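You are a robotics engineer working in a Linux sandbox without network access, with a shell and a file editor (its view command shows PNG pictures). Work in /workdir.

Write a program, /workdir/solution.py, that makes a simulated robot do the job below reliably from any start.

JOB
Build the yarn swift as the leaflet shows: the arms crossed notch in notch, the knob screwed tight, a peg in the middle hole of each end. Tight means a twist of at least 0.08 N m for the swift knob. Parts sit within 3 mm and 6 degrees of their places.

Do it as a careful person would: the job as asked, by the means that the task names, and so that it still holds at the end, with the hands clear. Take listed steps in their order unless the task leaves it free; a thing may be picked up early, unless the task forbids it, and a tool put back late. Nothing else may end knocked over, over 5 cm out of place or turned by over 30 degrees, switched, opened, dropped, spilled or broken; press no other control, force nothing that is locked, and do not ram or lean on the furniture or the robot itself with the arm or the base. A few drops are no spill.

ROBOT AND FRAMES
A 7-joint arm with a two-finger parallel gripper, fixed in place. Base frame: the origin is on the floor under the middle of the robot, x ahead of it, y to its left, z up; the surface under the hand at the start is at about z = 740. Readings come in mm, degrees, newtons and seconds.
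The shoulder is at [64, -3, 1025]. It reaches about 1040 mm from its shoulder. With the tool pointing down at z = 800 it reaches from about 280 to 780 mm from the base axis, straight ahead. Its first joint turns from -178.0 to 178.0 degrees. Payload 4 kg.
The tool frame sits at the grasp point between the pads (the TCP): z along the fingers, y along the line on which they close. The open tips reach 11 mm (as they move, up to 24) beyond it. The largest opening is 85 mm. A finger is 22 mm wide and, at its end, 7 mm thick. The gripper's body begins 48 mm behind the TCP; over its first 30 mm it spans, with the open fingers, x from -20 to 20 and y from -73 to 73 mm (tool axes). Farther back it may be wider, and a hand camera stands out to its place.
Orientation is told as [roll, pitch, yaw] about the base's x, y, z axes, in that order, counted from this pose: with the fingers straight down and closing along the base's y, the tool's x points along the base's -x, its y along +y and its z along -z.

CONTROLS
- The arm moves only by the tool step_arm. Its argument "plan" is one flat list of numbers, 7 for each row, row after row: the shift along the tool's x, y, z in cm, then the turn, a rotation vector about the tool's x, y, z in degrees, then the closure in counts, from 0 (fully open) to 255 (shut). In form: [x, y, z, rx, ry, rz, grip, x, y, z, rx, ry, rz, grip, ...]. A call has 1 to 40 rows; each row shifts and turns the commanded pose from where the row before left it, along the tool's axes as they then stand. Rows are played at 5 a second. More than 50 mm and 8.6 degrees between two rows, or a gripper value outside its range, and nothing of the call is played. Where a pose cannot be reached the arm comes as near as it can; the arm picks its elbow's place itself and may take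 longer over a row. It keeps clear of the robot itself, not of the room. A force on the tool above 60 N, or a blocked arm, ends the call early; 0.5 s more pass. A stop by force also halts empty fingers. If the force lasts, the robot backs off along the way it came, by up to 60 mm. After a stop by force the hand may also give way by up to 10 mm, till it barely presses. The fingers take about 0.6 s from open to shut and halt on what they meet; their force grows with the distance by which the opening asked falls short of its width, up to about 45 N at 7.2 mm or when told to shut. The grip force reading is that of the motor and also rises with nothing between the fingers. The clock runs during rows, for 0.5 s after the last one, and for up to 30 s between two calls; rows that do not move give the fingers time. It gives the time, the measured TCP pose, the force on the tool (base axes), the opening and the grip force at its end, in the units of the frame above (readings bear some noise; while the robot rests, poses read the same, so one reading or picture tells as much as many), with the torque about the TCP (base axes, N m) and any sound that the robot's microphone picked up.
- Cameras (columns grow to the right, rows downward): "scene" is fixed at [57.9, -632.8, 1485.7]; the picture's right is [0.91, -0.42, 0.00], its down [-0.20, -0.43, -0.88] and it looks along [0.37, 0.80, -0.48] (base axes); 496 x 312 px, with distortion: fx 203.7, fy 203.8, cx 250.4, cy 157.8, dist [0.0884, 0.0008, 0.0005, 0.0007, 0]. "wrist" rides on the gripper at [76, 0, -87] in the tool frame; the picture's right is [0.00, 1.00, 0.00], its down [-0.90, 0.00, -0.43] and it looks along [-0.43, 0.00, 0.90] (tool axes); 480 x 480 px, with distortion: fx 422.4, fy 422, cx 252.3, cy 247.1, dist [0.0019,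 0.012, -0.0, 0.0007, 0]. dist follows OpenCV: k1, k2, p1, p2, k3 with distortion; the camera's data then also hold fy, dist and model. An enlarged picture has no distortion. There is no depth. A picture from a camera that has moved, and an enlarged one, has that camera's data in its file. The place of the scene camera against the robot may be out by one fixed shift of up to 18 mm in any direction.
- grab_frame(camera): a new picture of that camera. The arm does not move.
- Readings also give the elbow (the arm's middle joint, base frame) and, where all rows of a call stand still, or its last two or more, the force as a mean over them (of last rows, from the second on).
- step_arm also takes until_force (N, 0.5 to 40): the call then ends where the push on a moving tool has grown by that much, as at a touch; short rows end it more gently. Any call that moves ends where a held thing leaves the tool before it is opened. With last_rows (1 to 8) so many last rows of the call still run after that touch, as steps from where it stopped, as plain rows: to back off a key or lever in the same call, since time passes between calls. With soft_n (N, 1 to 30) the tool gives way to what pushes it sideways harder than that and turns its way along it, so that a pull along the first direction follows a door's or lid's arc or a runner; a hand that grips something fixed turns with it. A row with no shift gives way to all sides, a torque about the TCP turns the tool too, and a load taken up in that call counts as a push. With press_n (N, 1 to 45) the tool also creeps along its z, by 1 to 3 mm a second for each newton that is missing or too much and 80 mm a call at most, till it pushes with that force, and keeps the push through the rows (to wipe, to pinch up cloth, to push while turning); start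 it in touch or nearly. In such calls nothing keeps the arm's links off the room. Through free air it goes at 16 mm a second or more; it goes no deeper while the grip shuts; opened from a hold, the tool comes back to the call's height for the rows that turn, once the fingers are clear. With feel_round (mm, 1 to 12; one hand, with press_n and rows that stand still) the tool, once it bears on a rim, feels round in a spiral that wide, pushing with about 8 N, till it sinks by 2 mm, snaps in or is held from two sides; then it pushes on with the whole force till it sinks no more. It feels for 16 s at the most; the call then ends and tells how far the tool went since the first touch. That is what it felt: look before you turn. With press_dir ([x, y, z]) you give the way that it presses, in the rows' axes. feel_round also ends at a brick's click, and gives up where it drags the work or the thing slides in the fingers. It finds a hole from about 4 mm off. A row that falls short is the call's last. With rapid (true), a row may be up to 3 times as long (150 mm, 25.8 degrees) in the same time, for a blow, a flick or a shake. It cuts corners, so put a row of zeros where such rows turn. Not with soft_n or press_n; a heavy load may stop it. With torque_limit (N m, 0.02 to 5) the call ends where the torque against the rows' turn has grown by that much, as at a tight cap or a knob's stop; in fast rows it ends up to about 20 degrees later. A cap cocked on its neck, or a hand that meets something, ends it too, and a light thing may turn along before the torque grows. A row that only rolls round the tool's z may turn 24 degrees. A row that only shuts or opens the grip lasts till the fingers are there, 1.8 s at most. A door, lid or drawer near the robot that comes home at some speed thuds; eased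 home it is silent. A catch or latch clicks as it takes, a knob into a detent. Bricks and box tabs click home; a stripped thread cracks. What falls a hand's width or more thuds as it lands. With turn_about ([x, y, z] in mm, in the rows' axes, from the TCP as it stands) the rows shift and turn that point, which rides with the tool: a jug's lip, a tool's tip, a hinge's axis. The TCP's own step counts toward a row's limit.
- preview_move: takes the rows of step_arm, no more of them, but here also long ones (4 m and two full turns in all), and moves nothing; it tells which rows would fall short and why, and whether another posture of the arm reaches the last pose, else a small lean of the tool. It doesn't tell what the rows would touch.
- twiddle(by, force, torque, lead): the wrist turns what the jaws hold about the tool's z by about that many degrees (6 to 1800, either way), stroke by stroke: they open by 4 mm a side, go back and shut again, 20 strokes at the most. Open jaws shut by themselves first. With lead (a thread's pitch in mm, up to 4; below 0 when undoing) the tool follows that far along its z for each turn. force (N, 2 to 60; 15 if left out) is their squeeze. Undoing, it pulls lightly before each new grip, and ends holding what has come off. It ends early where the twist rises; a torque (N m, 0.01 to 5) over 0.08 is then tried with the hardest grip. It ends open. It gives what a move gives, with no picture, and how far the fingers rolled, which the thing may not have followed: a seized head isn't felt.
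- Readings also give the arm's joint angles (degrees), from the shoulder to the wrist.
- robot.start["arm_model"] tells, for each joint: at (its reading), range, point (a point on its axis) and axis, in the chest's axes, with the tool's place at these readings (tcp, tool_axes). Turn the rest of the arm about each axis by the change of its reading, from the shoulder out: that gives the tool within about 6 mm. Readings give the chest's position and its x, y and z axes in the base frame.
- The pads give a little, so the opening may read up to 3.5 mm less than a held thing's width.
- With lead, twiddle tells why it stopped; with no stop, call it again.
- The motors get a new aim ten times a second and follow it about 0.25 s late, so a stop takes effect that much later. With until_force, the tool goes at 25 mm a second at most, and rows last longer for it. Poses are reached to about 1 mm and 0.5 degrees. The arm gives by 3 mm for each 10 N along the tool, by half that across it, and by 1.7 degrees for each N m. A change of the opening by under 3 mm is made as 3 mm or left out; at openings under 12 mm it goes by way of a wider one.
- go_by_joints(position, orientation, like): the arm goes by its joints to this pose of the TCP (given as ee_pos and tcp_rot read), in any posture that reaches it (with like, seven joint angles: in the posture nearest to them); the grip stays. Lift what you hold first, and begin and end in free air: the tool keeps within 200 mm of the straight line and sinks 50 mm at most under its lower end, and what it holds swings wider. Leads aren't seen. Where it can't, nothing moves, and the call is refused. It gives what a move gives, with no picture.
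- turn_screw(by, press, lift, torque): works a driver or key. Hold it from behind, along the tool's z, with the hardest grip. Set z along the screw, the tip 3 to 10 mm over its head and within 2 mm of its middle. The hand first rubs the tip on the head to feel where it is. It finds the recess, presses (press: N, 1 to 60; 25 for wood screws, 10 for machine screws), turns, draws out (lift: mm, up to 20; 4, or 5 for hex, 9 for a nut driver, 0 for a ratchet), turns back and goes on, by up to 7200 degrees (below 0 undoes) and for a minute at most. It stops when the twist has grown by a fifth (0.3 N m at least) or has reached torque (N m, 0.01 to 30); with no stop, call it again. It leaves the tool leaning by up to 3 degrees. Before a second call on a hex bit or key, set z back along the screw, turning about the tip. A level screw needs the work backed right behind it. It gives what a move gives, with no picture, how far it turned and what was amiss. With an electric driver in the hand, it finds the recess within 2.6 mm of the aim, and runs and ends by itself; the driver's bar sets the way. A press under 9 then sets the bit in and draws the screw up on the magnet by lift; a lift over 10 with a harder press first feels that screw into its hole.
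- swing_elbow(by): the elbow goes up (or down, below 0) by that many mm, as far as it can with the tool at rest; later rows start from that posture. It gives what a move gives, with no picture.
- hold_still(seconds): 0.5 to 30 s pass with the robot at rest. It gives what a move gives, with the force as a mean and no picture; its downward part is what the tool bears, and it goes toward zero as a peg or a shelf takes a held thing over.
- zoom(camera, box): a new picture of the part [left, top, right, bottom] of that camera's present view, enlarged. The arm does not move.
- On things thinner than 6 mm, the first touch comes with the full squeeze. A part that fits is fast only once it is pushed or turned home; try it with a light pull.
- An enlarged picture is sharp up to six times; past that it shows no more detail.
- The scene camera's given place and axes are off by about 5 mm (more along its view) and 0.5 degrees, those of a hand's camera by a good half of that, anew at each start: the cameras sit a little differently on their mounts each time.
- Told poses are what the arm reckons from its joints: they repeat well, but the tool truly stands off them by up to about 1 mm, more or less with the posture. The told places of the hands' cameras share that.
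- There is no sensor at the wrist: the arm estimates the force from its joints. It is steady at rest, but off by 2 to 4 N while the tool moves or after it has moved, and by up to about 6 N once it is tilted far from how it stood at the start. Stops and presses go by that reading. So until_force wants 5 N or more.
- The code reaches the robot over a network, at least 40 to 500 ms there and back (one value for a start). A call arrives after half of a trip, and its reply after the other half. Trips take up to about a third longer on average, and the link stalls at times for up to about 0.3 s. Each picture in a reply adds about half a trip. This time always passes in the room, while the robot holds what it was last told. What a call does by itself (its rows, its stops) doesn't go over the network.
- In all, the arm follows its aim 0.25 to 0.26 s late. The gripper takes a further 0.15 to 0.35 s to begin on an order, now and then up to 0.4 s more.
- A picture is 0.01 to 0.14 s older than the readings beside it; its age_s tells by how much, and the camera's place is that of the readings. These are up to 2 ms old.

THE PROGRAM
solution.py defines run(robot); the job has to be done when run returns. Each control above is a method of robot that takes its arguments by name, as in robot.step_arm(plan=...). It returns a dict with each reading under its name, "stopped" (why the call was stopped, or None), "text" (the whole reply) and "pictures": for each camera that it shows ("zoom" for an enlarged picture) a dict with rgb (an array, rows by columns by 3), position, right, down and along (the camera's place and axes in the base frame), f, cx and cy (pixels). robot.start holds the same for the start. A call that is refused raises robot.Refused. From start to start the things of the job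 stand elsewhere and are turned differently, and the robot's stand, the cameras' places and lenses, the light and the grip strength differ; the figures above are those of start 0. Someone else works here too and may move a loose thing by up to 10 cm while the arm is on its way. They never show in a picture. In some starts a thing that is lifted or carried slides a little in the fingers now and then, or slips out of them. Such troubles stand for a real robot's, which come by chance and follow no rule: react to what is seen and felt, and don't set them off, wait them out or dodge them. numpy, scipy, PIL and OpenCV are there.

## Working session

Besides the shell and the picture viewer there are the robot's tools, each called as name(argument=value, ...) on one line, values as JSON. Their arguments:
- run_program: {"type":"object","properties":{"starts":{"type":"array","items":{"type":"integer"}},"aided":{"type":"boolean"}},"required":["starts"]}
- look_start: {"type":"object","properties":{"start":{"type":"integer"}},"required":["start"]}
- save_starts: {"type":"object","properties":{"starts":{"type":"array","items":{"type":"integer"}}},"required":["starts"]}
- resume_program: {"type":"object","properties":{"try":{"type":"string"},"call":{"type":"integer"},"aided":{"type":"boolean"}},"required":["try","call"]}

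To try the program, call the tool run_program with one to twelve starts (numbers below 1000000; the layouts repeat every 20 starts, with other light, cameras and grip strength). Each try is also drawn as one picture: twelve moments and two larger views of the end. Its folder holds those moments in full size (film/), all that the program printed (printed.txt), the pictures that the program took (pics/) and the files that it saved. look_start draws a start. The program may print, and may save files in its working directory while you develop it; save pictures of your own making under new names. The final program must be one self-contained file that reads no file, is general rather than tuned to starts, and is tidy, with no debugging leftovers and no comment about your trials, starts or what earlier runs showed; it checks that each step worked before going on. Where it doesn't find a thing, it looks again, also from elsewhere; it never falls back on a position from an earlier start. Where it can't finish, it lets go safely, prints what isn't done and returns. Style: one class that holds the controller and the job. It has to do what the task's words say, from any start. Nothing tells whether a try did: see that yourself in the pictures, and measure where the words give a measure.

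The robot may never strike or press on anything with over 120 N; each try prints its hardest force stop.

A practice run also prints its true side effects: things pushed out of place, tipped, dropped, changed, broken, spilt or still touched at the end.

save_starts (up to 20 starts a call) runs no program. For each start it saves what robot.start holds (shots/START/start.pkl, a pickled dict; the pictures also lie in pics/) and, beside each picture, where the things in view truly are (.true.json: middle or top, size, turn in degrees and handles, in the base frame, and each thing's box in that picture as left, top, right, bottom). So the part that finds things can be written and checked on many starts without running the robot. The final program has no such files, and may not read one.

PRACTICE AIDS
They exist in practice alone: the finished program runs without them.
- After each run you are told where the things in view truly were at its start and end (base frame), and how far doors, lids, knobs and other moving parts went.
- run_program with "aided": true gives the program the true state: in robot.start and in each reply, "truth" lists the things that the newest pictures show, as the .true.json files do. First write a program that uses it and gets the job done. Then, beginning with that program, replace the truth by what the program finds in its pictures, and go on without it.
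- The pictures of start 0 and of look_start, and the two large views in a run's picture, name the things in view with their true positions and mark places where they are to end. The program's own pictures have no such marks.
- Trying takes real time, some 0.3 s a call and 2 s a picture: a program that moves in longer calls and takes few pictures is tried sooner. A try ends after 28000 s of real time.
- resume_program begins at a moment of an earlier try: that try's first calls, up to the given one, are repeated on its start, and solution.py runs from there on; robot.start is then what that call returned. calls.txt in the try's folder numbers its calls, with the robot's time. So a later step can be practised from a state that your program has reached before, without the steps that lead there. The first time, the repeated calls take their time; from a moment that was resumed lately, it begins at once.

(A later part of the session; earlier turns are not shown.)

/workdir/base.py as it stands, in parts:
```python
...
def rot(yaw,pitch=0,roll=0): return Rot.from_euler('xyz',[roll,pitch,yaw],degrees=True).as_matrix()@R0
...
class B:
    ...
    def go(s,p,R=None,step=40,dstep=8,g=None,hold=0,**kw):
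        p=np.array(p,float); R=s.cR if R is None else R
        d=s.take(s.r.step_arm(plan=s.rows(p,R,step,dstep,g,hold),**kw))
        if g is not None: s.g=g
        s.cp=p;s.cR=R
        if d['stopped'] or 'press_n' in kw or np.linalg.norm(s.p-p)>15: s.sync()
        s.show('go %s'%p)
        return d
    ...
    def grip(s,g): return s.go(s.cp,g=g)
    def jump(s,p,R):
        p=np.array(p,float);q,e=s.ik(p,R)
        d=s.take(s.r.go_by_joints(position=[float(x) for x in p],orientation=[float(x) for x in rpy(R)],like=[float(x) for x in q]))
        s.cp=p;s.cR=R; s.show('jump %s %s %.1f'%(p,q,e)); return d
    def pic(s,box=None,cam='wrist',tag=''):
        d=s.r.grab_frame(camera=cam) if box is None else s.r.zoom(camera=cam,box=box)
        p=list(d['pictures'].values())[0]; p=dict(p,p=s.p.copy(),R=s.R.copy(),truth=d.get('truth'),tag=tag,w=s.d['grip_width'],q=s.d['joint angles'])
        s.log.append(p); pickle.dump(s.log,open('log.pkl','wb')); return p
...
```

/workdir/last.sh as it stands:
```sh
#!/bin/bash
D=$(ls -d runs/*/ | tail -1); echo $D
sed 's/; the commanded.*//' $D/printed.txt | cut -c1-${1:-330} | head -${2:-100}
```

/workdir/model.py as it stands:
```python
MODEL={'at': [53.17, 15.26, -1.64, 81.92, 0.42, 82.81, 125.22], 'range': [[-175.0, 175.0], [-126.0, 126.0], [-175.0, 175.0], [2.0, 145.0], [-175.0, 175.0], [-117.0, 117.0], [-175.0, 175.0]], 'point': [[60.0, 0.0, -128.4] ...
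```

View /workdir/v/t1.png

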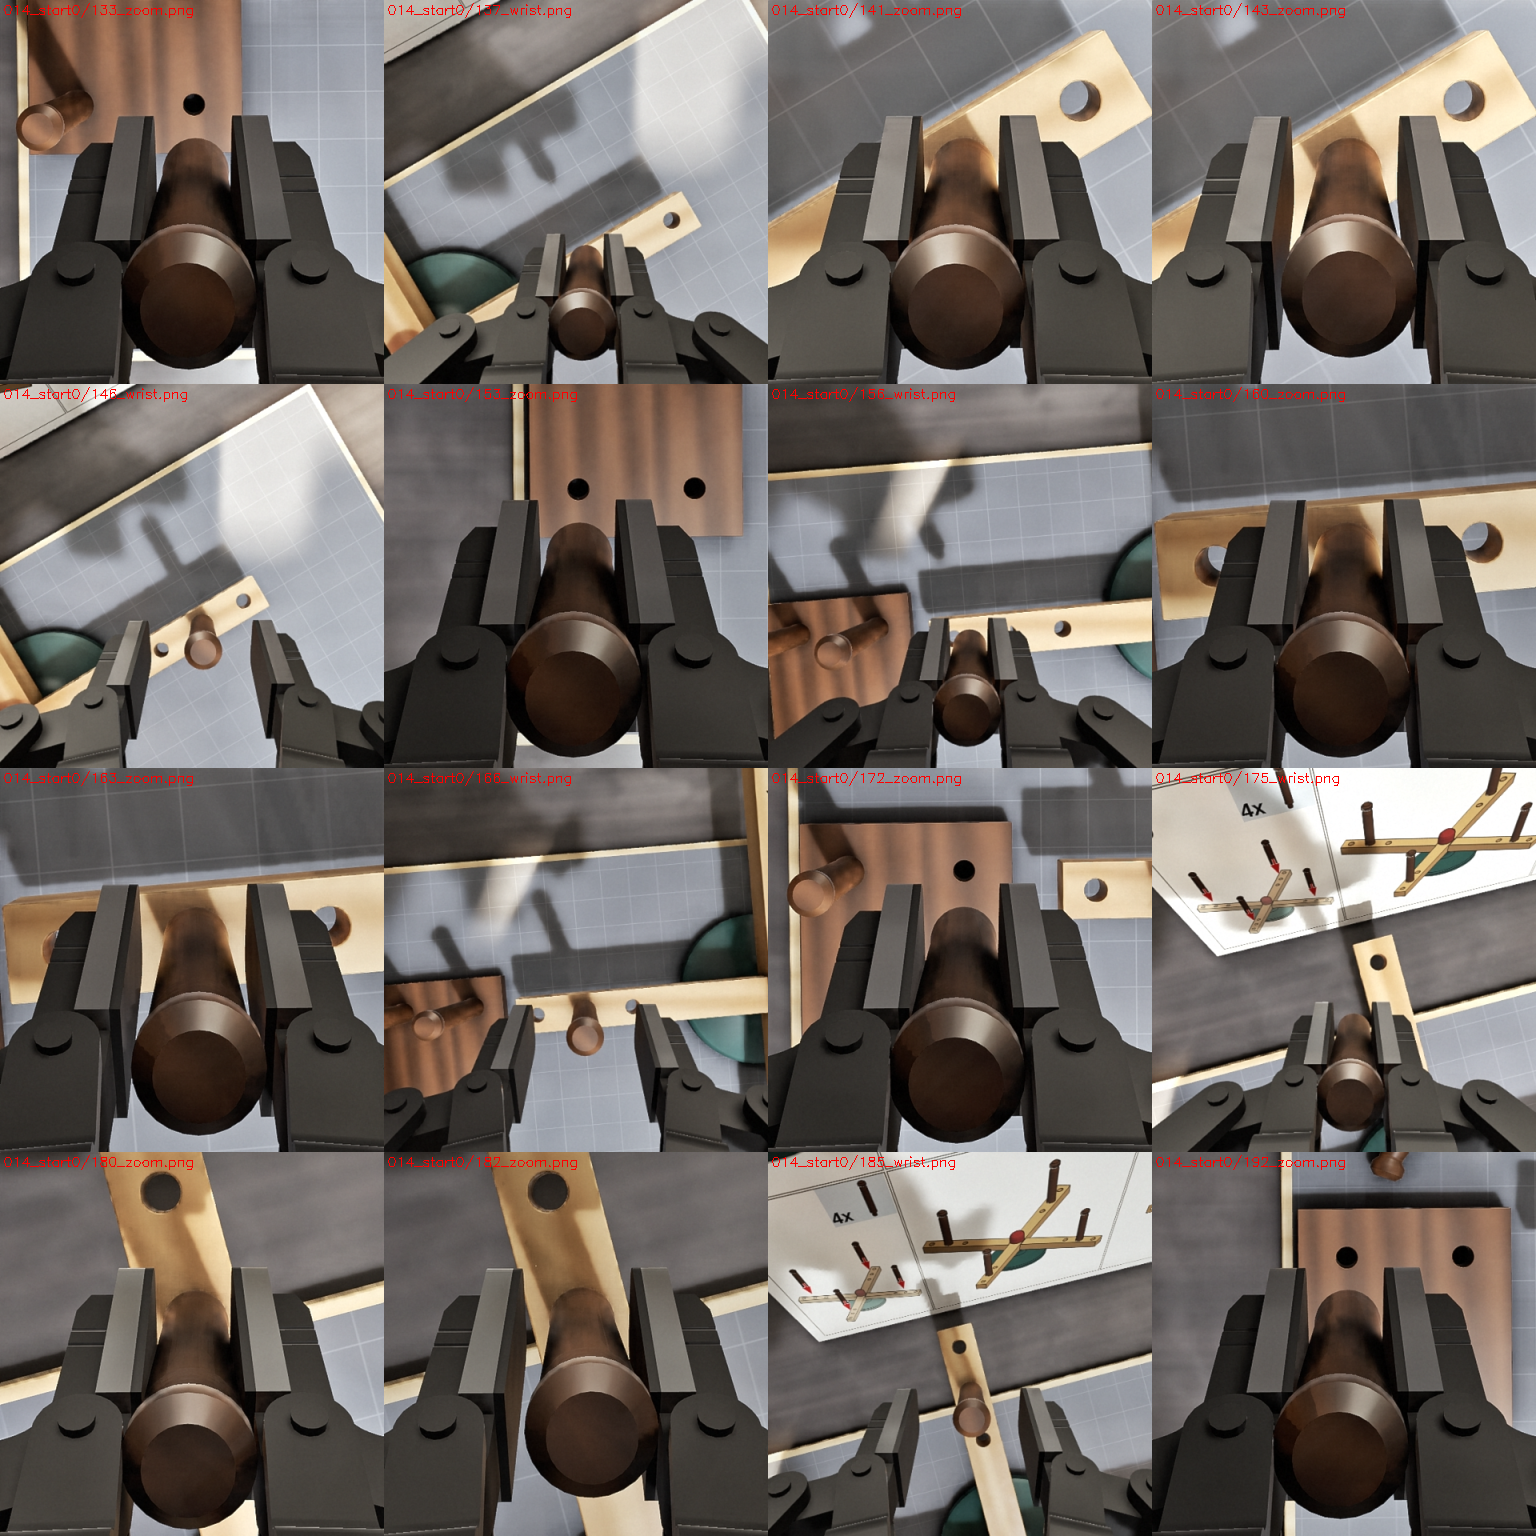

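```bash
cd /workdir; sed 's/; the commanded.*//; s/ T \[[^]]*\]//; s/ q \[[^]]*\]//' runs/014_start0/printed.txt | cut -c1-220 | grep -v '802.0\] -45.0 0' | sed -n 72,100p; python - <<'EOF'
import pickle
L=pickle.load(open('runs/014_start0/log.pkl','rb'))
for i,p in enumerate(L):
    if i in range(10,17):
        print(i,[(t['name'][6:],t['centre'],t['yaw'],t['tilt']) for t in p['truth'] if 'swift' in t['name'] and 'board' not in t['name'] and t['centre'][2]!=802])
EOF
```

```text
     swift peg [727.0, 389.0, 847.0] -60.0 1 [794.0, 899.0]
go [727.49 390.14 870.  ] -> [728.2, 389.6, 870.5] [-0.1, 24.9, -149.5] F [0.4, -1.0, 1.2] w 20.8 0.0 t 358.9 None {'mean force': [0.32, -1.03, 1.17]}
     swift arm [621.0, 283.0, 798.0] -47.0 1 [787.0, 809.0]
     swift arm [622.0, 283.0, 798.0] -135.0 179 [786.0, 810.0]
     swift peg [559.0, 21.0, 869.0] 121.0 143 [821.0, 917.0]
     swift peg [467.0, 494.0, 813.0] -128.0 131 [770.0, 856.0]
     swift peg [727.0, 390.0, 844.0] -121.0 3 [791.0, 896.0]
go [727.49 390.14 870.  ] -> [728.1, 389.6, 870.2] [-0.1, 24.9, -149.5] F [0.4, -1.4, 0.3] w 40.0 0.0 t 360.3 None {'mean force': [0.62, -1.33, 0.67], 'heard': 'thud, thud, thud'}
go [727.49 390.14 940.  ] -> [727.5, 390.0, 940.0] [-0.1, 24.9, -149.5] F [-0.8, -2.0, -0.6] w 40.0 0.0 t 361.7 None {'mean force': [-1.49, -1.93, -0.2]}
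     swift arm [621.0, 283.0, 798.0] -47.0 0 [789.0, 807.0]
     swift arm [622.0, 283.0, 798.0] -135.0 180 [789.0, 807.0]
     swift peg [-50.0, -546.0, 8.0] 134.0 90 [-2.0, 19.0]
     swift peg [499.0, 539.0, 757.0] 116.0 90 [747.0, 767.0]
     swift peg [728.0, 388.0, 845.0] -122.0 0 [793.0, 897.0]
jump [409.22 503.05 900.  ] [ 57.81  34.09  -0.    93.73  11.42  28.2  -21.74] 0.0 -> [408.7, 502.9, 900.2] [0.2, 25.2, -135.0] F [-0.4, -2.1, 0.8] w 40.0 0.2 t 364.7 None {}
go [409.22 503.05 826.  ] -> [409.0, 502.4, 825.9] [0.2, 25.1, -135.0] F [0.2, -1.1, 1.1] w 40.0 0.1 t 367.1 None {'mean force': [0.25, -1.24, 0.93]}
go [409.22 503.05 826.  ] -> [409.1, 502.5, 826.2] [0.1, 25.1, -135.1] F [0.1, -1.3, 1.3] w 16.3 44.3 t 368.5 None {'mean force': [0.13, -1.25, 1.25]}
go [409.22 503.05 850.  ] -> [409.1, 502.5, 850.0] [0.2, 25.1, -135.1] F [-0.7, -0.9, -0.6] w 16.3 44.8 t 370.6 None {'mean force': [-0.85, -0.92, -0.65]}
go [ 409.22  503.05 1000.  ] -> [408.9, 502.9, 999.3] [0.2, 25.1, -135.0] F [-0.1, -1.0, -0.3] w 16.3 44.6 t 372.8 None {}
jump [ 515.43  177.73 1000.  ] [ 21.08  11.71  -0.   108.12  -0.18  35.17   0.36] 0.0 -> [516.0, 177.2, 999.2] [0.0, 25.1, -158.8] F [0.2, -1.8, 0.4] w 16.3 44.6 t 375.3 None {}
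go [506.35 201.02 910.  ] -> [506.2, 200.8, 910.0] [0.0, 25.1, -158.7] F [-0.2, -1.1, -0.2] w 16.3 45.3 t 377.7 None {'mean force': [0.02, -1.01, -0.19]}
     swift arm [621.0, 283.0, 798.0] -47.0 0 [789.0, 807.0]
     swift arm [622.0, 283.0, 798.0] -135.0 180 [789.0, 807.0]
[(array([539.52, 203.27, 807.  ]), np.float64(5.303747941840132), np.float64(0.08495449919077425)), (array([490.02, 153.96, 807.  ]), np.float64(5.4872124840021765), np.float64(0.47279341573413136))]
go [514.77 178.62 888.  ] -> [515.0, 178.2, 887.6] [0.0, 25.1, -158.7] F [-0.5, -1.6, 0.6] w 16.3 44.5 t 379.7 None {'mean force': [-0.37, -1.71, 0.35]}
go [514.77 178.62 870.  ] -> [515.3, 178.2, 870.1] [0.0, 25.0, -158.7] F [0.2, -1.0, 1.1] w 16.3 44.7 t 382.1 None {}
go [514.77 178.62 870.  ] -> [515.5, 178.3, 870.5] [0.0, 25.1, -158.7] F [0.2, -1.0, 1.0] w 16.3 45.0 t 383.6 None {'mean force': [0.08, -1.05, 1.02]}
     swift arm [621.0, 283.0, 798.0] -47.0 0 [789.0, 807.0]
     swift arm [622.0, 283.0, 798.0] -135.0 180 [789.0, 807.0]
10 [('arm', [622.0, 283.0, 798.0], -45.0, 0), ('arm', [622.0, 283.0, 798.0], -135.0, 180), ('peg', [728.0, 178.0, 845.0], -75.0, 0), ('peg', [515.0, 389.0, 845.0], -50.0, 0), ('peg', [450.0, 459.0, 977.0], -45.0, 1), ('knob', [622.0, 283.0, 822.0], -40.0, 0), ('foot', [622.0, 283.0, 785.0], -45.0, 0)]
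11 [('arm', [622.0, 283.0, 798.0], -45.0, 0), ('arm', [622.0, 283.0, 798.0], -135.0, 180), ('peg', [728.0, 178.0, 845.0], -75.0, 0), ('peg', [515.0, 389.0, 845.0], -50.0, 0), ('peg', [713.0, 410.0, 886.0], -60.0, 1), ('knob', [622.0, 283.0, 822.0], -40.0, 0), ('wift leaflet', [907.0, 441.0, 873.0], -46.0, 0), ('foot', [622.0, 283.0, 785.0], -45.0, 0)]
12 [('arm', [622.0, 283.0, 798.0], -45.0, 0), ('arm', [622.0, 283.0, 798.0], -135.0, 180), ('peg', [728.0, 178.0, 845.0], -75.0, 0), ('peg', [515.0, 389.0, 845.0], -50.0, 0), ('peg', [727.0, 389.0, 847.0], -60.0, 1), ('knob', [622.0, 283.0, 822.0], -40.0, 0), ('wift leaflet', [907.0, 441.0, 873.0], -46.0, 0), ('foot', [622.0, 283.0, 785.0], -45.0, 0)]
13 [('arm', [621.0, 283.0, 798.0], -47.0, 0), ('arm', [622.0, 283.0, 798.0], -135.0, 180), ('peg', [442.0, -88.0, 641.0], 41.0, 13), ('peg', [505.0, 527.0, 761.0], 115.0, 90), ('peg', [728.0, 389.0, 844.0], -122.0, 1), ('knob', [622.0, 283.0, 822.0], -39.0, 0), ('wift leaflet', [907.0, 441.0, 873.0], -46.0, 0), ('foot', [622.0, 283.0, 785.0], -45.0, 0)]
14 [('arm', [621.0, 283.0, 798.0], -47.0, 0), ('arm', [622.0, 283.0, 798.0], -135.0, 180), ('peg', [-50.0, -546.0, 8.0], 134.0, 90), ('peg', [499.0, 539.0, 757.0], 116.0, 90), ('peg', [728.0, 388.0, 845.0], -122.0, 0), ('knob', [622.0, 283.0, 822.0], -39.0, 0), ('wift leaflet', [907.0, 441.0, 873.0], -46.0, 0), ('foot', [622.0, 283.0, 785.0], -45.0, 0)]
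15 [('arm', [621.0, 283.0, 798.0], -47.0, 0), ('arm', [622.0, 283.0, 798.0], -135.0, 180), ('peg', [-50.0, -546.0, 8.0], 134.0, 90), ('peg', [499.0, 539.0, 757.0], 116.0, 90), ('peg', [728.0, 388.0, 845.0], -122.0, 0), ('peg', [408.0, 502.0, 975.0], -45.0, 1), ('knob', [622.0, 283.0, 822.0], -39.0, 0), ('foot', [622.0, 283.0, 785.0], -45.0, 0)]
16 [('arm', [621.0, 283.0, 798.0], -47.0, 0), ('arm', [622.0, 283.0, 798.0], -135.0, 180), ('peg', [-50.0, -546.0, 8.0], 134.0, 90), ('peg', [499.0, 539.0, 757.0], 116.0, 90), ('peg', [728.0, 388.0, 845.0], -122.0, 0), ('peg', [506.0, 201.0, 886.0], -69.0, 1), ('knob', [622.0, 283.0, 822.0], -39.0, 0), ('foot', [622.0, 283.0, 785.0], -45.0, 0)]
```

View /workdir/runs/014_start0/film.png

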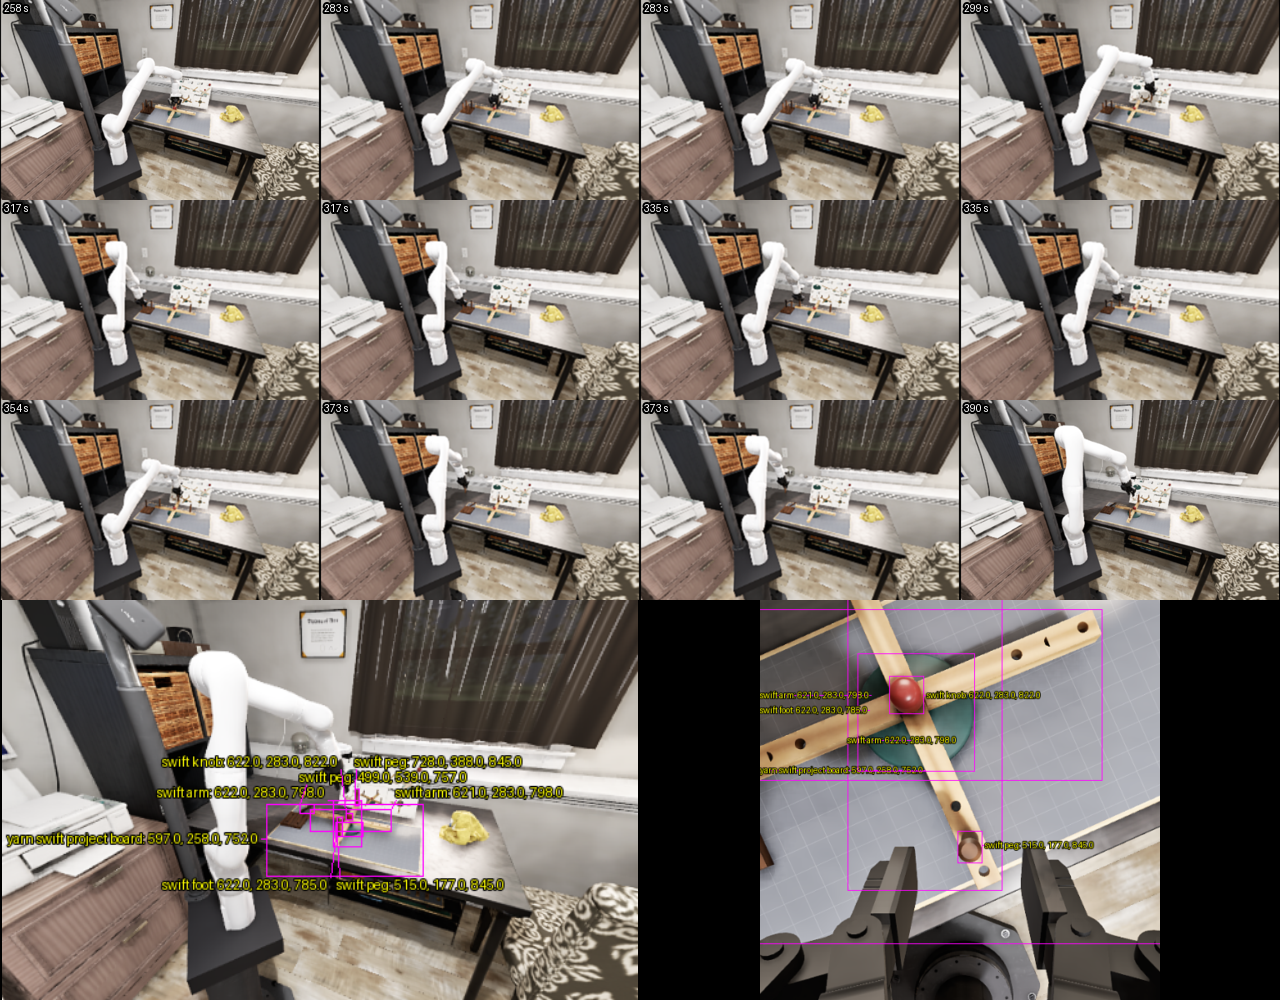

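```bash
cd /workdir; grep -n "" runs/014_start0/calls.txt | sed -n 176,186p; { cat base.py vis0.py model.py; cat <<'EOF'
def G(w): return int(round(255*(1-w/85.)))
def run(robot):
    B.show=lambda s,t:None
    b=B(robot,MODEL); b.g=255
    Z=np.array([0,0,1.])
    def st(tag):
        print(tag,b.p,b.d['grip_width'],b.d.get('heard',''),' | '.join('%s %s %d %d'%(t['name'][6:9],[int(x) for x in (t['centre'] if 'peg' in t['name'] else t['foot_top_z'])],t['yaw'],t['tilt']) for t in b.d['truth'] if ('arm' in t['name'] or 'peg' in t['name']) and t['centre'][2]!=802))
    b.go(b.cp,hold=1); st('start')
    b.go(b.cp-Z*1.3,hold=1); st('down')
    p0=b.cp.copy()
    for h in (0,0,0,1,1,1,2,2,2,-1,-1,-2,-2,3,3):
        b.go(p0+Z*4,hold=1); b.go(p0+Z*h,step=2,hold=1)
        b.grip(G(21)); st('h=%d'%h); b.go(b.cp,hold=4)
        b.go(p0,hold=1); b.grip(255)
    b.grip(G(40)); b.go(b.cp+Z*90)
EOF
} > solution.py
```

```text
(no output)
```

```bash
cd /workdir; grep -E "^(17[6-9]|18[0-4]) " runs/014_start0/calls.txt; head -3 runs/014_start0/calls.txt
```

```text
1 2.5 s go_by_joints
2 3.5 s step_arm
3 5.2 s step_arm
```

```bash
cd /workdir; wc -l runs/014_start0/calls.txt; tail -32 runs/014_start0/calls.txt | paste - - - -
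```

```text
171 runs/014_start0/calls.txt
140 349.9 s go_by_joints	141 351.5 s step_arm	142 351.7 s grab_frame	143 353.6 s step_arm
144 356.0 s step_arm	145 357.4 s step_arm	146 357.6 s zoom	147 358.9 s step_arm
148 359.0 s zoom	149 360.3 s step_arm	150 361.7 s step_arm	151 361.8 s grab_frame
152 364.7 s go_by_joints	153 367.1 s step_arm	154 368.5 s step_arm	155 370.6 s step_arm
156 372.8 s step_arm	157 372.9 s zoom	158 375.3 s go_by_joints	159 377.7 s step_arm
160 377.8 s grab_frame	161 379.7 s step_arm	162 382.1 s step_arm	163 383.6 s step_arm
164 383.7 s zoom	165 384.9 s step_arm	166 385.0 s zoom	167 386.3 s step_arm
168 387.7 s step_arm	169 387.8 s grab_frame	170 389.5 s step_arm	171 389.6 s grab_frame
```

resume_program(try="014_start0", call=146, aided=true)

```text
start 0: the program ran to its end; ended at 474 s after 94 calls; force stops 0; side effects: none; picture: runs/015_start0/film.png
truly, at the start (base frame, mm): swift arm middle [501.0, 162.0, 758.0], turned -45.0 degrees; swift arm middle [542.0, 202.0, 758.0], turned -45.0 degrees; swift peg middle [402.0, 410.0, 802.0], turned -45.0 degrees; swift peg middle [360.0, 452.0, 802.0], turned -45.0 degrees; swift peg middle [452.0, 459.0, 802.0], turned -45.0 degrees; swift peg middle [409.0, 502.0, 802.0], turned -45.0 degrees; swift knob middle [800.0, 159.0, 762.0], turned -144.0 degrees; yarn swift project board middle [597.0, 258.0, 752.0], turned -45.0 degrees
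truly, at the end (base frame, mm): swift arm middle [621.0, 283.0, 798.0], turned -45.0 degrees; swift arm middle [621.0, 283.0, 798.0], turned -135.0 degrees; swift peg middle [853.0, 346.0, 748.0], turned 35.0 degrees; swift peg middle [589.0, 484.0, 757.0], turned -33.0 degrees; swift peg middle [727.0, 389.0, 845.0], turned -122.0 degrees; swift peg middle [409.0, 502.0, 802.0], turned -45.0 degrees; swift knob middle [622.0, 283.0, 822.0], turned -40.0 degrees; yarn swift leaflet middle [907.0, 441.0, 873.0], turned -46.0 degrees; swift foot middle [622.0, 283.0, 785.0], turned -45.0 degrees; yarn swift project board middle [597.0, 258.0, 752.0], turned -45.0 degrees
88, 808] -135 180 | peg [728, 178, 845] -75 0 | peg [515, 389, 845] -50 0 | peg [726, 389, 845] -60 1
h=0 [728.2 390.3 868.8] 20.8  arm [789, 807] -45 0 | arm [789, 807] -135 180 | peg [728, 178, 845] -75 0 | peg [515, 389, 845] -50 0 | peg [728, 389, 845] -60 0
h=0 [728.2 390.1 868.7] 20.8  arm [789, 807] -45 0 | arm [789, 807] -135 180 | peg [728, 178, 845] -75 0 | peg [515, 389, 845] -50 0 | peg [728, 389, 845] -59 0
h=0 [728.2 390.  868.9] 21.1  arm [789, 807] -45 0 | arm [789, 807] -135 180 | peg [728, 178, 845] -75 0 | peg [515, 389, 845] -50 0 | peg [728, 389, 845] -59 0
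h=1 [728.3 390.  869.8] 21.1  arm [789, 807] -45 0 | arm [780, 818] -136 177 | peg [727, 177, 845] -75 0 | peg [515, 389, 845] -50 0 | peg [733, 391, 838] -97 7
h=1 [728.6 390.7 870.3] 20.8  arm [789, 807] -45 0 | arm [789, 807] -135 180 | peg [727, 177, 845] -75 0 | peg [515, 388, 845] -50 0 | peg [727, 390, 845] -97 0
h=1 [728.6 390.4 870. ] 20.8  arm [789, 807] -45 0 | arm [789, 807] -135 180 | peg [727, 177, 845] -75 0 | peg [515, 388, 845] -50 0 | peg [727, 389, 845] -97 0
h=2 [728.3 390.4 870.6] 20.8  arm [789, 807] -45 0 | arm [789, 807] -135 180 | peg [727, 177, 845] -75 0 | peg [515, 388, 845] -50 0 | peg [727, 389, 845] -97 0
h=2 [728.7 390.6 871. ] 20.8  arm [789, 807] -45 0 | arm [789, 807] -135 180 | peg [727, 177, 845] -75 0 | peg [515, 388, 845] -50 0 | peg [727, 389, 845] -97 0
h=2 [728.6 390.2 870.8] 20.8  arm [789, 807] -45 0 | arm [789, 807] -135 180 | peg [727, 177, 845] -75 0 | peg [515, 388, 845] -50 0 | peg [727, 389, 845] -97 0
h=-1 [728.7 390.9 868.2] 20.8  arm [789, 807] -45 0 | arm [789, 807] -135 180 | peg [728, 177, 845] -75 0 | peg [515, 388, 845] -50 0 | peg [727, 390, 845] -97 0
h=-1 [729.1 390.7 868.2] 20.8  arm [789, 807] -45 0 | arm [789, 807] -135 180 | peg [728, 177, 845] -75 0 | peg [515, 389, 845] -50 0 | peg [728, 390, 845] -97 0
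h=-2 [729.3 390.9 866.9] 20.8  arm [789, 807] -45 0 | arm [789, 807] -135 180 | peg [728, 177, 845] -75 0 | peg [515, 389, 845] -50 0 | peg [727, 391, 845] -90 1
h=-2 [729.4 390.7 866.7] 20.4  arm [787, 809] -47 1 | arm [788, 808] -135 179 | peg [691, 250, 799] -142 87 | peg [728, 389, 844] -100 0
h=3 [729.  390.4 871.9] 21.1  arm [789, 807] -44 0 | arm [787, 810] -133 179 | peg [853, 346, 748] 35 90 | peg [589, 484, 757] -33 91 | peg [726, 391, 844] -122 3
h=3 [729.  390.6 872. ] 21.1  arm [789, 807] -45 0 | arm [789, 807] -135 180 | peg [853, 346, 748] 35 90 | peg [589, 484, 757] -33 91 | peg [726, 389, 845] -122 0
```

```bash
cd /workdir; ./last.sh 220 30
```

```text
runs/015_start0/
start [728.4 389.8 870.7] 16.3  arm [789, 807] -45 0 | arm [789, 807] -135 180 | peg [728, 178, 845] -75 0 | peg [515, 389, 845] -50 0 | peg [727, 389, 847] -60 1
down [727.3 390.1 868.5] 16.3  arm [789, 807] -45 0 | arm [788, 808] -135 180 | peg [728, 178, 845] -75 0 | peg [515, 389, 845] -50 0 | peg [726, 389, 845] -60 1
h=0 [728.2 390.3 868.8] 20.8  arm [789, 807] -45 0 | arm [789, 807] -135 180 | peg [728, 178, 845] -75 0 | peg [515, 389, 845] -50 0 | peg [728, 389, 845] -60 0
h=0 [728.2 390.1 868.7] 20.8  arm [789, 807] -45 0 | arm [789, 807] -135 180 | peg [728, 178, 845] -75 0 | peg [515, 389, 845] -50 0 | peg [728, 389, 845] -59 0
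h=0 [728.2 390.  868.9] 21.1  arm [789, 807] -45 0 | arm [789, 807] -135 180 | peg [728, 178, 845] -75 0 | peg [515, 389, 845] -50 0 | peg [728, 389, 845] -59 0
h=1 [728.3 390.  869.8] 21.1  arm [789, 807] -45 0 | arm [780, 818] -136 177 | peg [727, 177, 845] -75 0 | peg [515, 389, 845] -50 0 | peg [733, 391, 838] -97 7
h=1 [728.6 390.7 870.3] 20.8  arm [789, 807] -45 0 | arm [789, 807] -135 180 | peg [727, 177, 845] -75 0 | peg [515, 388, 845] -50 0 | peg [727, 390, 845] -97 0
h=1 [728.6 390.4 870. ] 20.8  arm [789, 807] -45 0 | arm [789, 807] -135 180 | peg [727, 177, 845] -75 0 | peg [515, 388, 845] -50 0 | peg [727, 389, 845] -97 0
h=2 [728.3 390.4 870.6] 20.8  arm [789, 807] -45 0 | arm [789, 807] -135 180 | peg [727, 177, 845] -75 0 | peg [515, 388, 845] -50 0 | peg [727, 389, 845] -97 0
h=2 [728.7 390.6 871. ] 20.8  arm [789, 807] -45 0 | arm [789, 807] -135 180 | peg [727, 177, 845] -75 0 | peg [515, 388, 845] -50 0 | peg [727, 389, 845] -97 0
h=2 [728.6 390.2 870.8] 20.8  arm [789, 807] -45 0 | arm [789, 807] -135 180 | peg [727, 177, 845] -75 0 | peg [515, 388, 845] -50 0 | peg [727, 389, 845] -97 0
h=-1 [728.7 390.9 868.2] 20.8  arm [789, 807] -45 0 | arm [789, 807] -135 180 | peg [728, 177, 845] -75 0 | peg [515, 388, 845] -50 0 | peg [727, 390, 845] -97 0
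h=-1 [729.1 390.7 868.2] 20.8  arm [789, 807] -45 0 | arm [789, 807] -135 180 | peg [728, 177, 845] -75 0 | peg [515, 389, 845] -50 0 | peg [728, 390, 845] -97 0
h=-2 [729.3 390.9 866.9] 20.8  arm [789, 807] -45 0 | arm [789, 807] -135 180 | peg [728, 177, 845] -75 0 | peg [515, 389, 845] -50 0 | peg [727, 391, 845] -90 1
h=-2 [729.4 390.7 866.7] 20.4  arm [787, 809] -47 1 | arm [788, 808] -135 179 | peg [691, 250, 799] -142 87 | peg [728, 389, 844] -100 0
h=3 [729.  390.4 871.9] 21.1  arm [789, 807] -44 0 | arm [787, 810] -133 179 | peg [853, 346, 748] 35 90 | peg [589, 484, 757] -33 91 | peg [726, 391, 844] -122 3
h=3 [729.  390.6 872. ] 21.1  arm [789, 807] -45 0 | arm [789, 807] -135 180 | peg [853, 346, 748] 35 90 | peg [589, 484, 757] -33 91 | peg [726, 389, 845] -122 0
```

```bash
cd /workdir; cat > exp_rel.py <<'EOF'
def G(w): return int(round(255*(1-w/85.)))
def run(robot):
    B.show=lambda s,t:None
    b=B(robot,MODEL); b.g=G(43); rng=np.random.default_rng(SEED); out=open('exp.txt','w')
    u=np.array([1,-1,0])/2**.5; v=np.array([1,1,0])/2**.5; Z=np.array([0,0,1.]); o=np.array([596.6,259.1,0]); ft=np.array([621.5,283.3,0])
    def S(): return [(t['name'][6:9],[int(x) for x in (t['centre'] if 'peg' in t['name'] else t['foot_top_z'])],int(t['yaw']),int(t['tilt'])) for t in b.d['truth'] if ('arm' in t['name'] or 'peg' in t['name']) and t['centre'][2]!=802]
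    b.go(b.cp+Z*90,g=G(36))
    for (a,c),dr in zip(((-245,-30),(-305,-30),(-245,40),(-305,40)),(v,-v,u,-u)):
        pg=o+a*u+c*v; R=rot(-135,25)
        b.jump(pg+Z*1000,R); b.go(pg+Z*900)
        b.go(pg+Z*826,step=12,hold=2); b.grip(255); dz=b.p[2]-826
        b.go(pg+Z*850,step=5,hold=2); b.go(pg+Z*1000)
        h=ft+150*dr; R=rot(np.degrees(np.arctan2(h[1],h[0]-60))-180,25)
        b.jump(h+Z*1000,R); b.pic(); b.go(b.cp,hold=1)
        T=[t for t in b.d['truth'] if 'arm' in t['name'] and (t['tilt']>90)==(abs(dr@v)>.5)][0]
        e=np.array([np.cos(np.radians(T['yaw'])),np.sin(np.radians(T['yaw'])),0]); e*=np.sign(e@dr); h=ft+150*e
        b.go(h+Z*888,step=20,hold=2)
        for k in range(N):
            off=np.r_[rng.uniform(-.5,.5,2),0]; hh=rng.uniform(*HR) if k<N-1 else 0
            b.go(h+off+Z*(869+dz+hh),step=2,hold=2); z=b.p[2]-869-dz; s0=S()
            b.grip(G(21)); s1=S(); b.go(b.cp,hold=4); s2=S()
            ch=len(s0)!=len(s2) or any(abs(x[2]-y[2])>2 or abs(x[3]-y[3])>1 for x,y in zip(s0,s1))
            print(np.round(dr,1)[:2],'h %.1f'%z,'KICK %s -> %s'%(s0,s1) if ch else '',file=out,flush=True)
            P=[x for x in s2 if x[0]=='peg' and np.hypot(*(x[1]-h)[:2])<15 and x[1][2]>835]
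            if not P or k==N-1: break
            dz=b.p[2]-869
            b.grip(255); b.go(b.cp+Z*5,hold=1)
        b.grip(G(40)); b.go(b.cp+Z*130)
EOF
{ cat base.py vis0.py model.py; echo "SEED=1;N=20;HR=(-1.2,1.5)"; cat exp_rel.py; } > solution.py
```

```text
(no output)
```

resume_program(try="009_start0", call=96, aided=true)

```text
start 0: the program ran to its end; ended at 699 s after 286 calls; force stops 0; side effects: none; picture: runs/016_start0/film.png
truly, at the start (base frame, mm): swift arm middle [501.0, 162.0, 758.0], turned -45.0 degrees; swift arm middle [542.0, 202.0, 758.0], turned -45.0 degrees; swift peg middle [402.0, 410.0, 802.0], turned -45.0 degrees; swift peg middle [360.0, 452.0, 802.0], turned -45.0 degrees; swift peg middle [452.0, 459.0, 802.0], turned -45.0 degrees; swift peg middle [409.0, 502.0, 802.0], turned -45.0 degrees; swift knob middle [800.0, 159.0, 762.0], turned -144.0 degrees; yarn swift project board middle [597.0, 258.0, 752.0], turned -45.0 degrees
truly, at the end (base frame, mm): swift arm middle [622.0, 282.0, 798.0], turned -58.0 degrees; swift arm middle [622.0, 283.0, 798.0], turned -149.0 degrees; swift peg middle [685.0, 403.0, 757.0], turned 118.0 degrees; swift peg middle [557.0, 154.0, 757.0], turned 121.0 degrees; swift peg middle [719.0, 241.0, 757.0], turned 26.0 degrees; swift peg middle [542.0, 410.0, 845.0], turned 32.0 degrees; swift knob middle [622.0, 283.0, 822.0], turned -40.0 degrees; swift foot middle [622.0, 283.0, 785.0], turned -45.0 degrees; yarn swift project board middle [597.0, 258.0, 752.0], turned -45.0 degrees; yarn swift leaflet middle [907.0, 441.0, 873.0], turned -46.0 degrees
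```

```bash
cd /workdir; cat > es.sh <<'EOF'
D=$(ls -d runs/*/ | tail -1); echo $D
python - $D/exp.txt <<'PY'
import sys,re
last=None
for l in open(sys.argv[1]):
    d,rest=l.split(' h ',1); h=rest.split()[0]
    if d!=last: print('\n'+d,end=' '); last=d
    print(h,end=' ')
    if 'KICK' in l: print('KICK',re.sub(r"[',()]",'',rest.split('KICK')[1]).strip(),'\n    ',end='')
print()
PY
EOF
bash es.sh
```

```text
runs/016_start0/

[0.7 0.7] -0.6 -0.8 -0.1 0.3 -1.4 -0.2 0.4 1.2 -0.1 1.0 0.2 1.1 -0.8 0.1 0.2 -0.2 -0.3 -0.2 0.3 -1.5 
[-0.7 -0.7] -1.5 KICK [arm [789 807] -45 0 arm [787 809] -135 179 peg [727 388 847] -61 1 peg [514 177 844] -68 1] -> [arm [789 807] -48 0 arm [788 808] -138 180 peg [685 403 757] 118 90 peg [557 154 757] 121 90] 
    
[ 0.7 -0.7] 1.4 0.9 0.0 0.8 0.8 1.4 1.6 -0.3 -0.2 -0.6 -0.2 1.2 0.8 0.2 0.6 0.4 -0.2 -0.3 0.8 0.1 
[-0.7  0.7] -0.1 KICK [arm [789 807] -48 0 arm [789 807] -139 180 peg [685 403 757] 118 90 peg [557 154 757] 121 90 peg [719 241 757] 26 90 peg [520 394 845] -47 2] -> [arm [789 807] -48 0 arm [789 807] -139 180 peg [685 403 757] 118 90 peg [557 154 757] 121 90 peg [719 241 757] 26 90 peg [521 394 845] -47 0] 
    -0.1 0.0 2.1 0.3 0.6 0.2 0.0 KICK [arm [789 807] -48 0 arm [789 807] -139 180 peg [685 403 757] 118 90 peg [557 154 757] 121 90 peg [719 241 757] 26 90 peg [521 394 845] -44 1] -> [arm [789 807] -53 0 arm [788 808] -141 180 peg [685 403 757] 118 90 peg [557 154 757] 121 90 peg [719 241 757] 26 90 peg [534 403 845] -25 3] 
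    
```

```bash
cd /workdir; cat > exp_rock.py <<'EOF'
def G(w): return int(round(255*(1-w/85.)))
def run(robot):
    B.show=lambda s,t:None
    b=B(robot,MODEL); b.g=G(43); rng=np.random.default_rng(1); out=open('exp.txt','w')
    u=np.array([1,-1,0])/2**.5; v=np.array([1,1,0])/2**.5; Z=np.array([0,0,1.]); o=np.array([596.6,259.1,0]); ft=np.array([621.5,283.3,0])
    def S(): return [(t['name'][6:9],[int(x) for x in (t['centre'] if 'peg' in t['name'] else t['foot_top_z'])],int(t['yaw']),int(t['tilt'])) for t in b.d['truth'] if ('arm' in t['name'] or 'peg' in t['name']) and (t['centre'][2]!=802 or np.hypot(*(t['centre']-pg)[:2])<20)]
    b.go(b.cp+Z*90,g=255); pg=o-245*u-30*v
    for dr in (-v,-u):
        h=ft+168*dr; R=rot(-135,0)
        b.jump(h+Z*950,R); b.pic(); b.go(h+Z*840,hold=1)
        for k in range(25):
            T=[t for t in b.d['truth'] if 'arm' in t['name'] and (t['tilt']>90)==(abs(dr@v)>.5)][0]
            e=np.array([np.cos(np.radians(T['yaw'])),np.sin(np.radians(T['yaw'])),0]); e*=np.sign(e@dr); h=ft+168*e
            d=rng.uniform(1,6); s0=S()
            b.go(h+Z*(831-d),step=3,hold=2); s1=S(); b.go(h+Z*845); b.go(b.cp,hold=4); s2=S()
            ch=any(abs(x[2]-y[2])>1 for x,y in zip(s0,s2))
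            print(np.round(dr,1)[:2],'h %.0f/%d/%d'%(d,s1[0][1][0],s1[1][1][0]),'KICK %s -> %s -> %s'%(s0,s1,s2) if ch else '',file=out,flush=True)
        b.go(b.cp+Z*120)
    b.jump(pg+Z*1000,rot(-135,25)); b.go(pg+Z*900,g=G(36)); b.pic()
    for k in range(30):
        b.go(pg+Z*826,step=12,hold=2); b.grip(255); hh=rng.uniform(0,4)
        b.go(pg+Z*(826+hh),hold=1); s0=S(); b.grip(G(21)); s1=S()
        ch=any(abs(x[2]-y[2])>2 or abs(x[3]-y[3])>1 for x,y in zip(s0,s1))
        print('block h %.1f'%hh,'KICK %s -> %s'%(s0,s1) if ch else '',file=out,flush=True)
    b.grip(G(36)); b.go(b.cp+Z*100)
EOF
{ cat base.py vis0.py model.py; cat exp_rock.py; } > solution.py
```

```text
(no output)
```

resume_program(try="009_start0", call=96, aided=true)

```text
start 0: the program ran to its end; ended at 683 s after 284 calls; force stops 0; side effects: none; picture: runs/017_start0/film.png
truly, at the start (base frame, mm): swift arm middle [501.0, 162.0, 758.0], turned -45.0 degrees; swift arm middle [542.0, 202.0, 758.0], turned -45.0 degrees; swift peg middle [402.0, 410.0, 802.0], turned -45.0 degrees; swift peg middle [360.0, 452.0, 802.0], turned -45.0 degrees; swift peg middle [452.0, 459.0, 802.0], turned -45.0 degrees; swift peg middle [409.0, 502.0, 802.0], turned -45.0 degrees; swift knob middle [800.0, 159.0, 762.0], turned -144.0 degrees; yarn swift project board middle [597.0, 258.0, 752.0], turned -45.0 degrees
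truly, at the end (base frame, mm): swift arm middle [622.0, 283.0, 798.0], turned -41.0 degrees; swift arm middle [622.0, 283.0, 798.0], turned -132.0 degrees; swift peg middle [411.0, 420.0, 808.0], turned -59.0 degrees; swift peg middle [360.0, 452.0, 802.0], turned -45.0 degrees; swift peg middle [452.0, 459.0, 802.0], turned -45.0 degrees; swift peg middle [409.0, 502.0, 802.0], turned -45.0 degrees; swift knob middle [622.0, 283.0, 822.0], turned -40.0 degrees; yarn swift project board middle [597.0, 258.0, 752.0], turned -45.0 degrees; swift foot middle [622.0, 283.0, 785.0], turned -45.0 degrees
```

```bash
cd /workdir; bash es.sh
```

```text
runs/017_start0/

[-0.7 -0.7] 4/789/784 6/789/782 2/789/787 6/789/783 3/789/786 3/789/785 5/789/783 3/789/785 4/789/784 1/789/789 5/789/783 4/789/785 3/789/786 5/789/783 3/789/786 3/789/785 2/789/787 3/789/786 2/789/787 2/789/787 5/789/783 2/789/787 3/789/785 6/789/782 6/789/782 
[-0.7  0.7] 5/783/789 4/784/789 2/786/789 2/787/789 6/782/789 4/785/789 2/788/789 4/785/789 5/783/789 4/784/789 6/783/789 1/789/789 4/786/789 3/785/789 1/788/789 4/784/789 5/783/789 4/784/789 2/786/789 5/783/789 4/785/789 4/786/789 5/784/789 2/788/789 5/784/789 
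block 2.7 3.1 0.8 3.2 0.8 0.3 3.4 3.4 KICK [arm [789 807] -41 0 arm [789 807] -132 180 peg [401 410 805] -45 1] -> [arm [789 807] -41 0 arm [789 807] -132 180 peg [412 419 808] -57 17] 
    3.5 1.9 1.1 0.0 2.6 2.9 3.3 1.1 0.9 2.6 3.2 3.9 0.6 1.9 3.6 1.7 2.4 0.1 2.7 3.7 3.3 3.5 
```

```bash
cd /workdir; cat > exp_drop.py <<'EOF'
import json
def G(w): return int(round(255*(1-w/85.)))
def run(robot):
    B.show=lambda s,t:None
    b=B(robot); rng=np.random.default_rng(int(abs(b.p[0]*10))); out=open('exp.txt','w')
    u=np.array([1,-1,0])/2**.5; v=np.array([1,1,0])/2**.5; Z=np.array([0,0,1.]); H=np.array([1,1,0.])
    def T(n): return [t for t in b.d['truth'] if n in t['name']]
    b.jump(np.array([400,380,1150.]),rot(-135,25)); b.pic(); b.go(b.cp,g=G(36))
    pegs=[np.array(t['centre'])*H for t in T('peg')]; pegs.sort(key=lambda p:p@v-p@u*.1)
    n=0
    for pg in pegs:
        R=rot(-135,25); b.go(b.cp*H+Z*1000,g=G(36)); b.jump(pg+Z*1000,R); b.go(pg+Z*900)
        b.go(pg+Z*826,step=12,hold=2); b.grip(255); b.go(pg+Z*850,step=5,hold=2); b.go(pg+Z*1000)
        b.jump(pg*0+np.mean(pegs,0)+250*u-100*v+Z*1000,R); b.pic(); b.go(b.cp)
        A=[t for t in T('swift arm') if t['tilt']>90][0]; e=np.array([np.cos(np.radians(A['yaw'])),np.sin(np.radians(A['yaw'])),0])
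        h=np.array(A['centre'])*H+150*e*np.sign(e@u)
        R=rot(-150,25); b.jump(h+Z*1000,R); b.go(h+Z*850,hold=2); b.pic(); b.go(b.cp)
        def P():
            c=[t for t in T('peg') if np.hypot(*(np.array(t['centre'])-h)[:2])<12 and t['centre'][2]>795]
            return c[0] if c else None
        if not P(): print('lost',file=out); continue
        b.go(b.cp+(h-P()['centre'])*H,hold=2); h=b.cp*H
        d=b.go(h+Z*830,step=2,until_force=8)
        if b.p[2]>833: b.go(h+Z*830,step=2,until_force=8)
        if b.p[2]>833: print('miss',file=out); b.go(h+Z*900); b.go(h+Z*900+150*v); b.go(h+Z*830+150*v); b.grip(0); continue
        z0=829
        while n<N:
            n+=1
            f=dict(h=float(rng.choice(HS)),light=int(rng.integers(2)),op=int(rng.choice([21,36])),tilt=float(rng.choice(TS)))
            if f['light']: b.grip(G(14.5))
            ax=R[:,1]; Q=Rot.from_rotvec(ax*np.radians(f['tilt'])).as_matrix(); piv=h+Z*767
            b.go(piv+Q@(h+Z*(z0+f['h'])-piv),Q@R,step=2,hold=1); s0=P(); f['z']=round(b.p[2]-z0,1); f['gf']=b.d['grasp_force']; a0=[t['centre'] for t in T('swift arm')]
            if not s0: print('gone while held',file=out); break
            b.grip(G(f['op'])); b.go(h+Z*829,R,hold=1); s1=P()
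            f['lost']=int(not s1 or s1['tilt']>5); f['dy']=(s1['yaw']-s0['yaw']+180)%360-180 if s1 else None; f['yaw']=s0['yaw']
            f['da']=float(np.abs(np.array(a0)-[t['centre'] for t in T('swift arm')]).max())
            print(json.dumps(f),file=out,flush=True)
            if f['lost']: break
            z0=b.p[2]; b.grip(255); b.go(b.cp+Z*4)
        if n>=N: break
    b.grip(G(40)); b.go(b.cp+Z*100)
EOF
{ cat base.py vis0.py; echo "N=120;HS=[-1,0,1,3];TS=[0,0,1.5]"; cat exp_drop.py; } > solution.py
```

```text
(no output)
```

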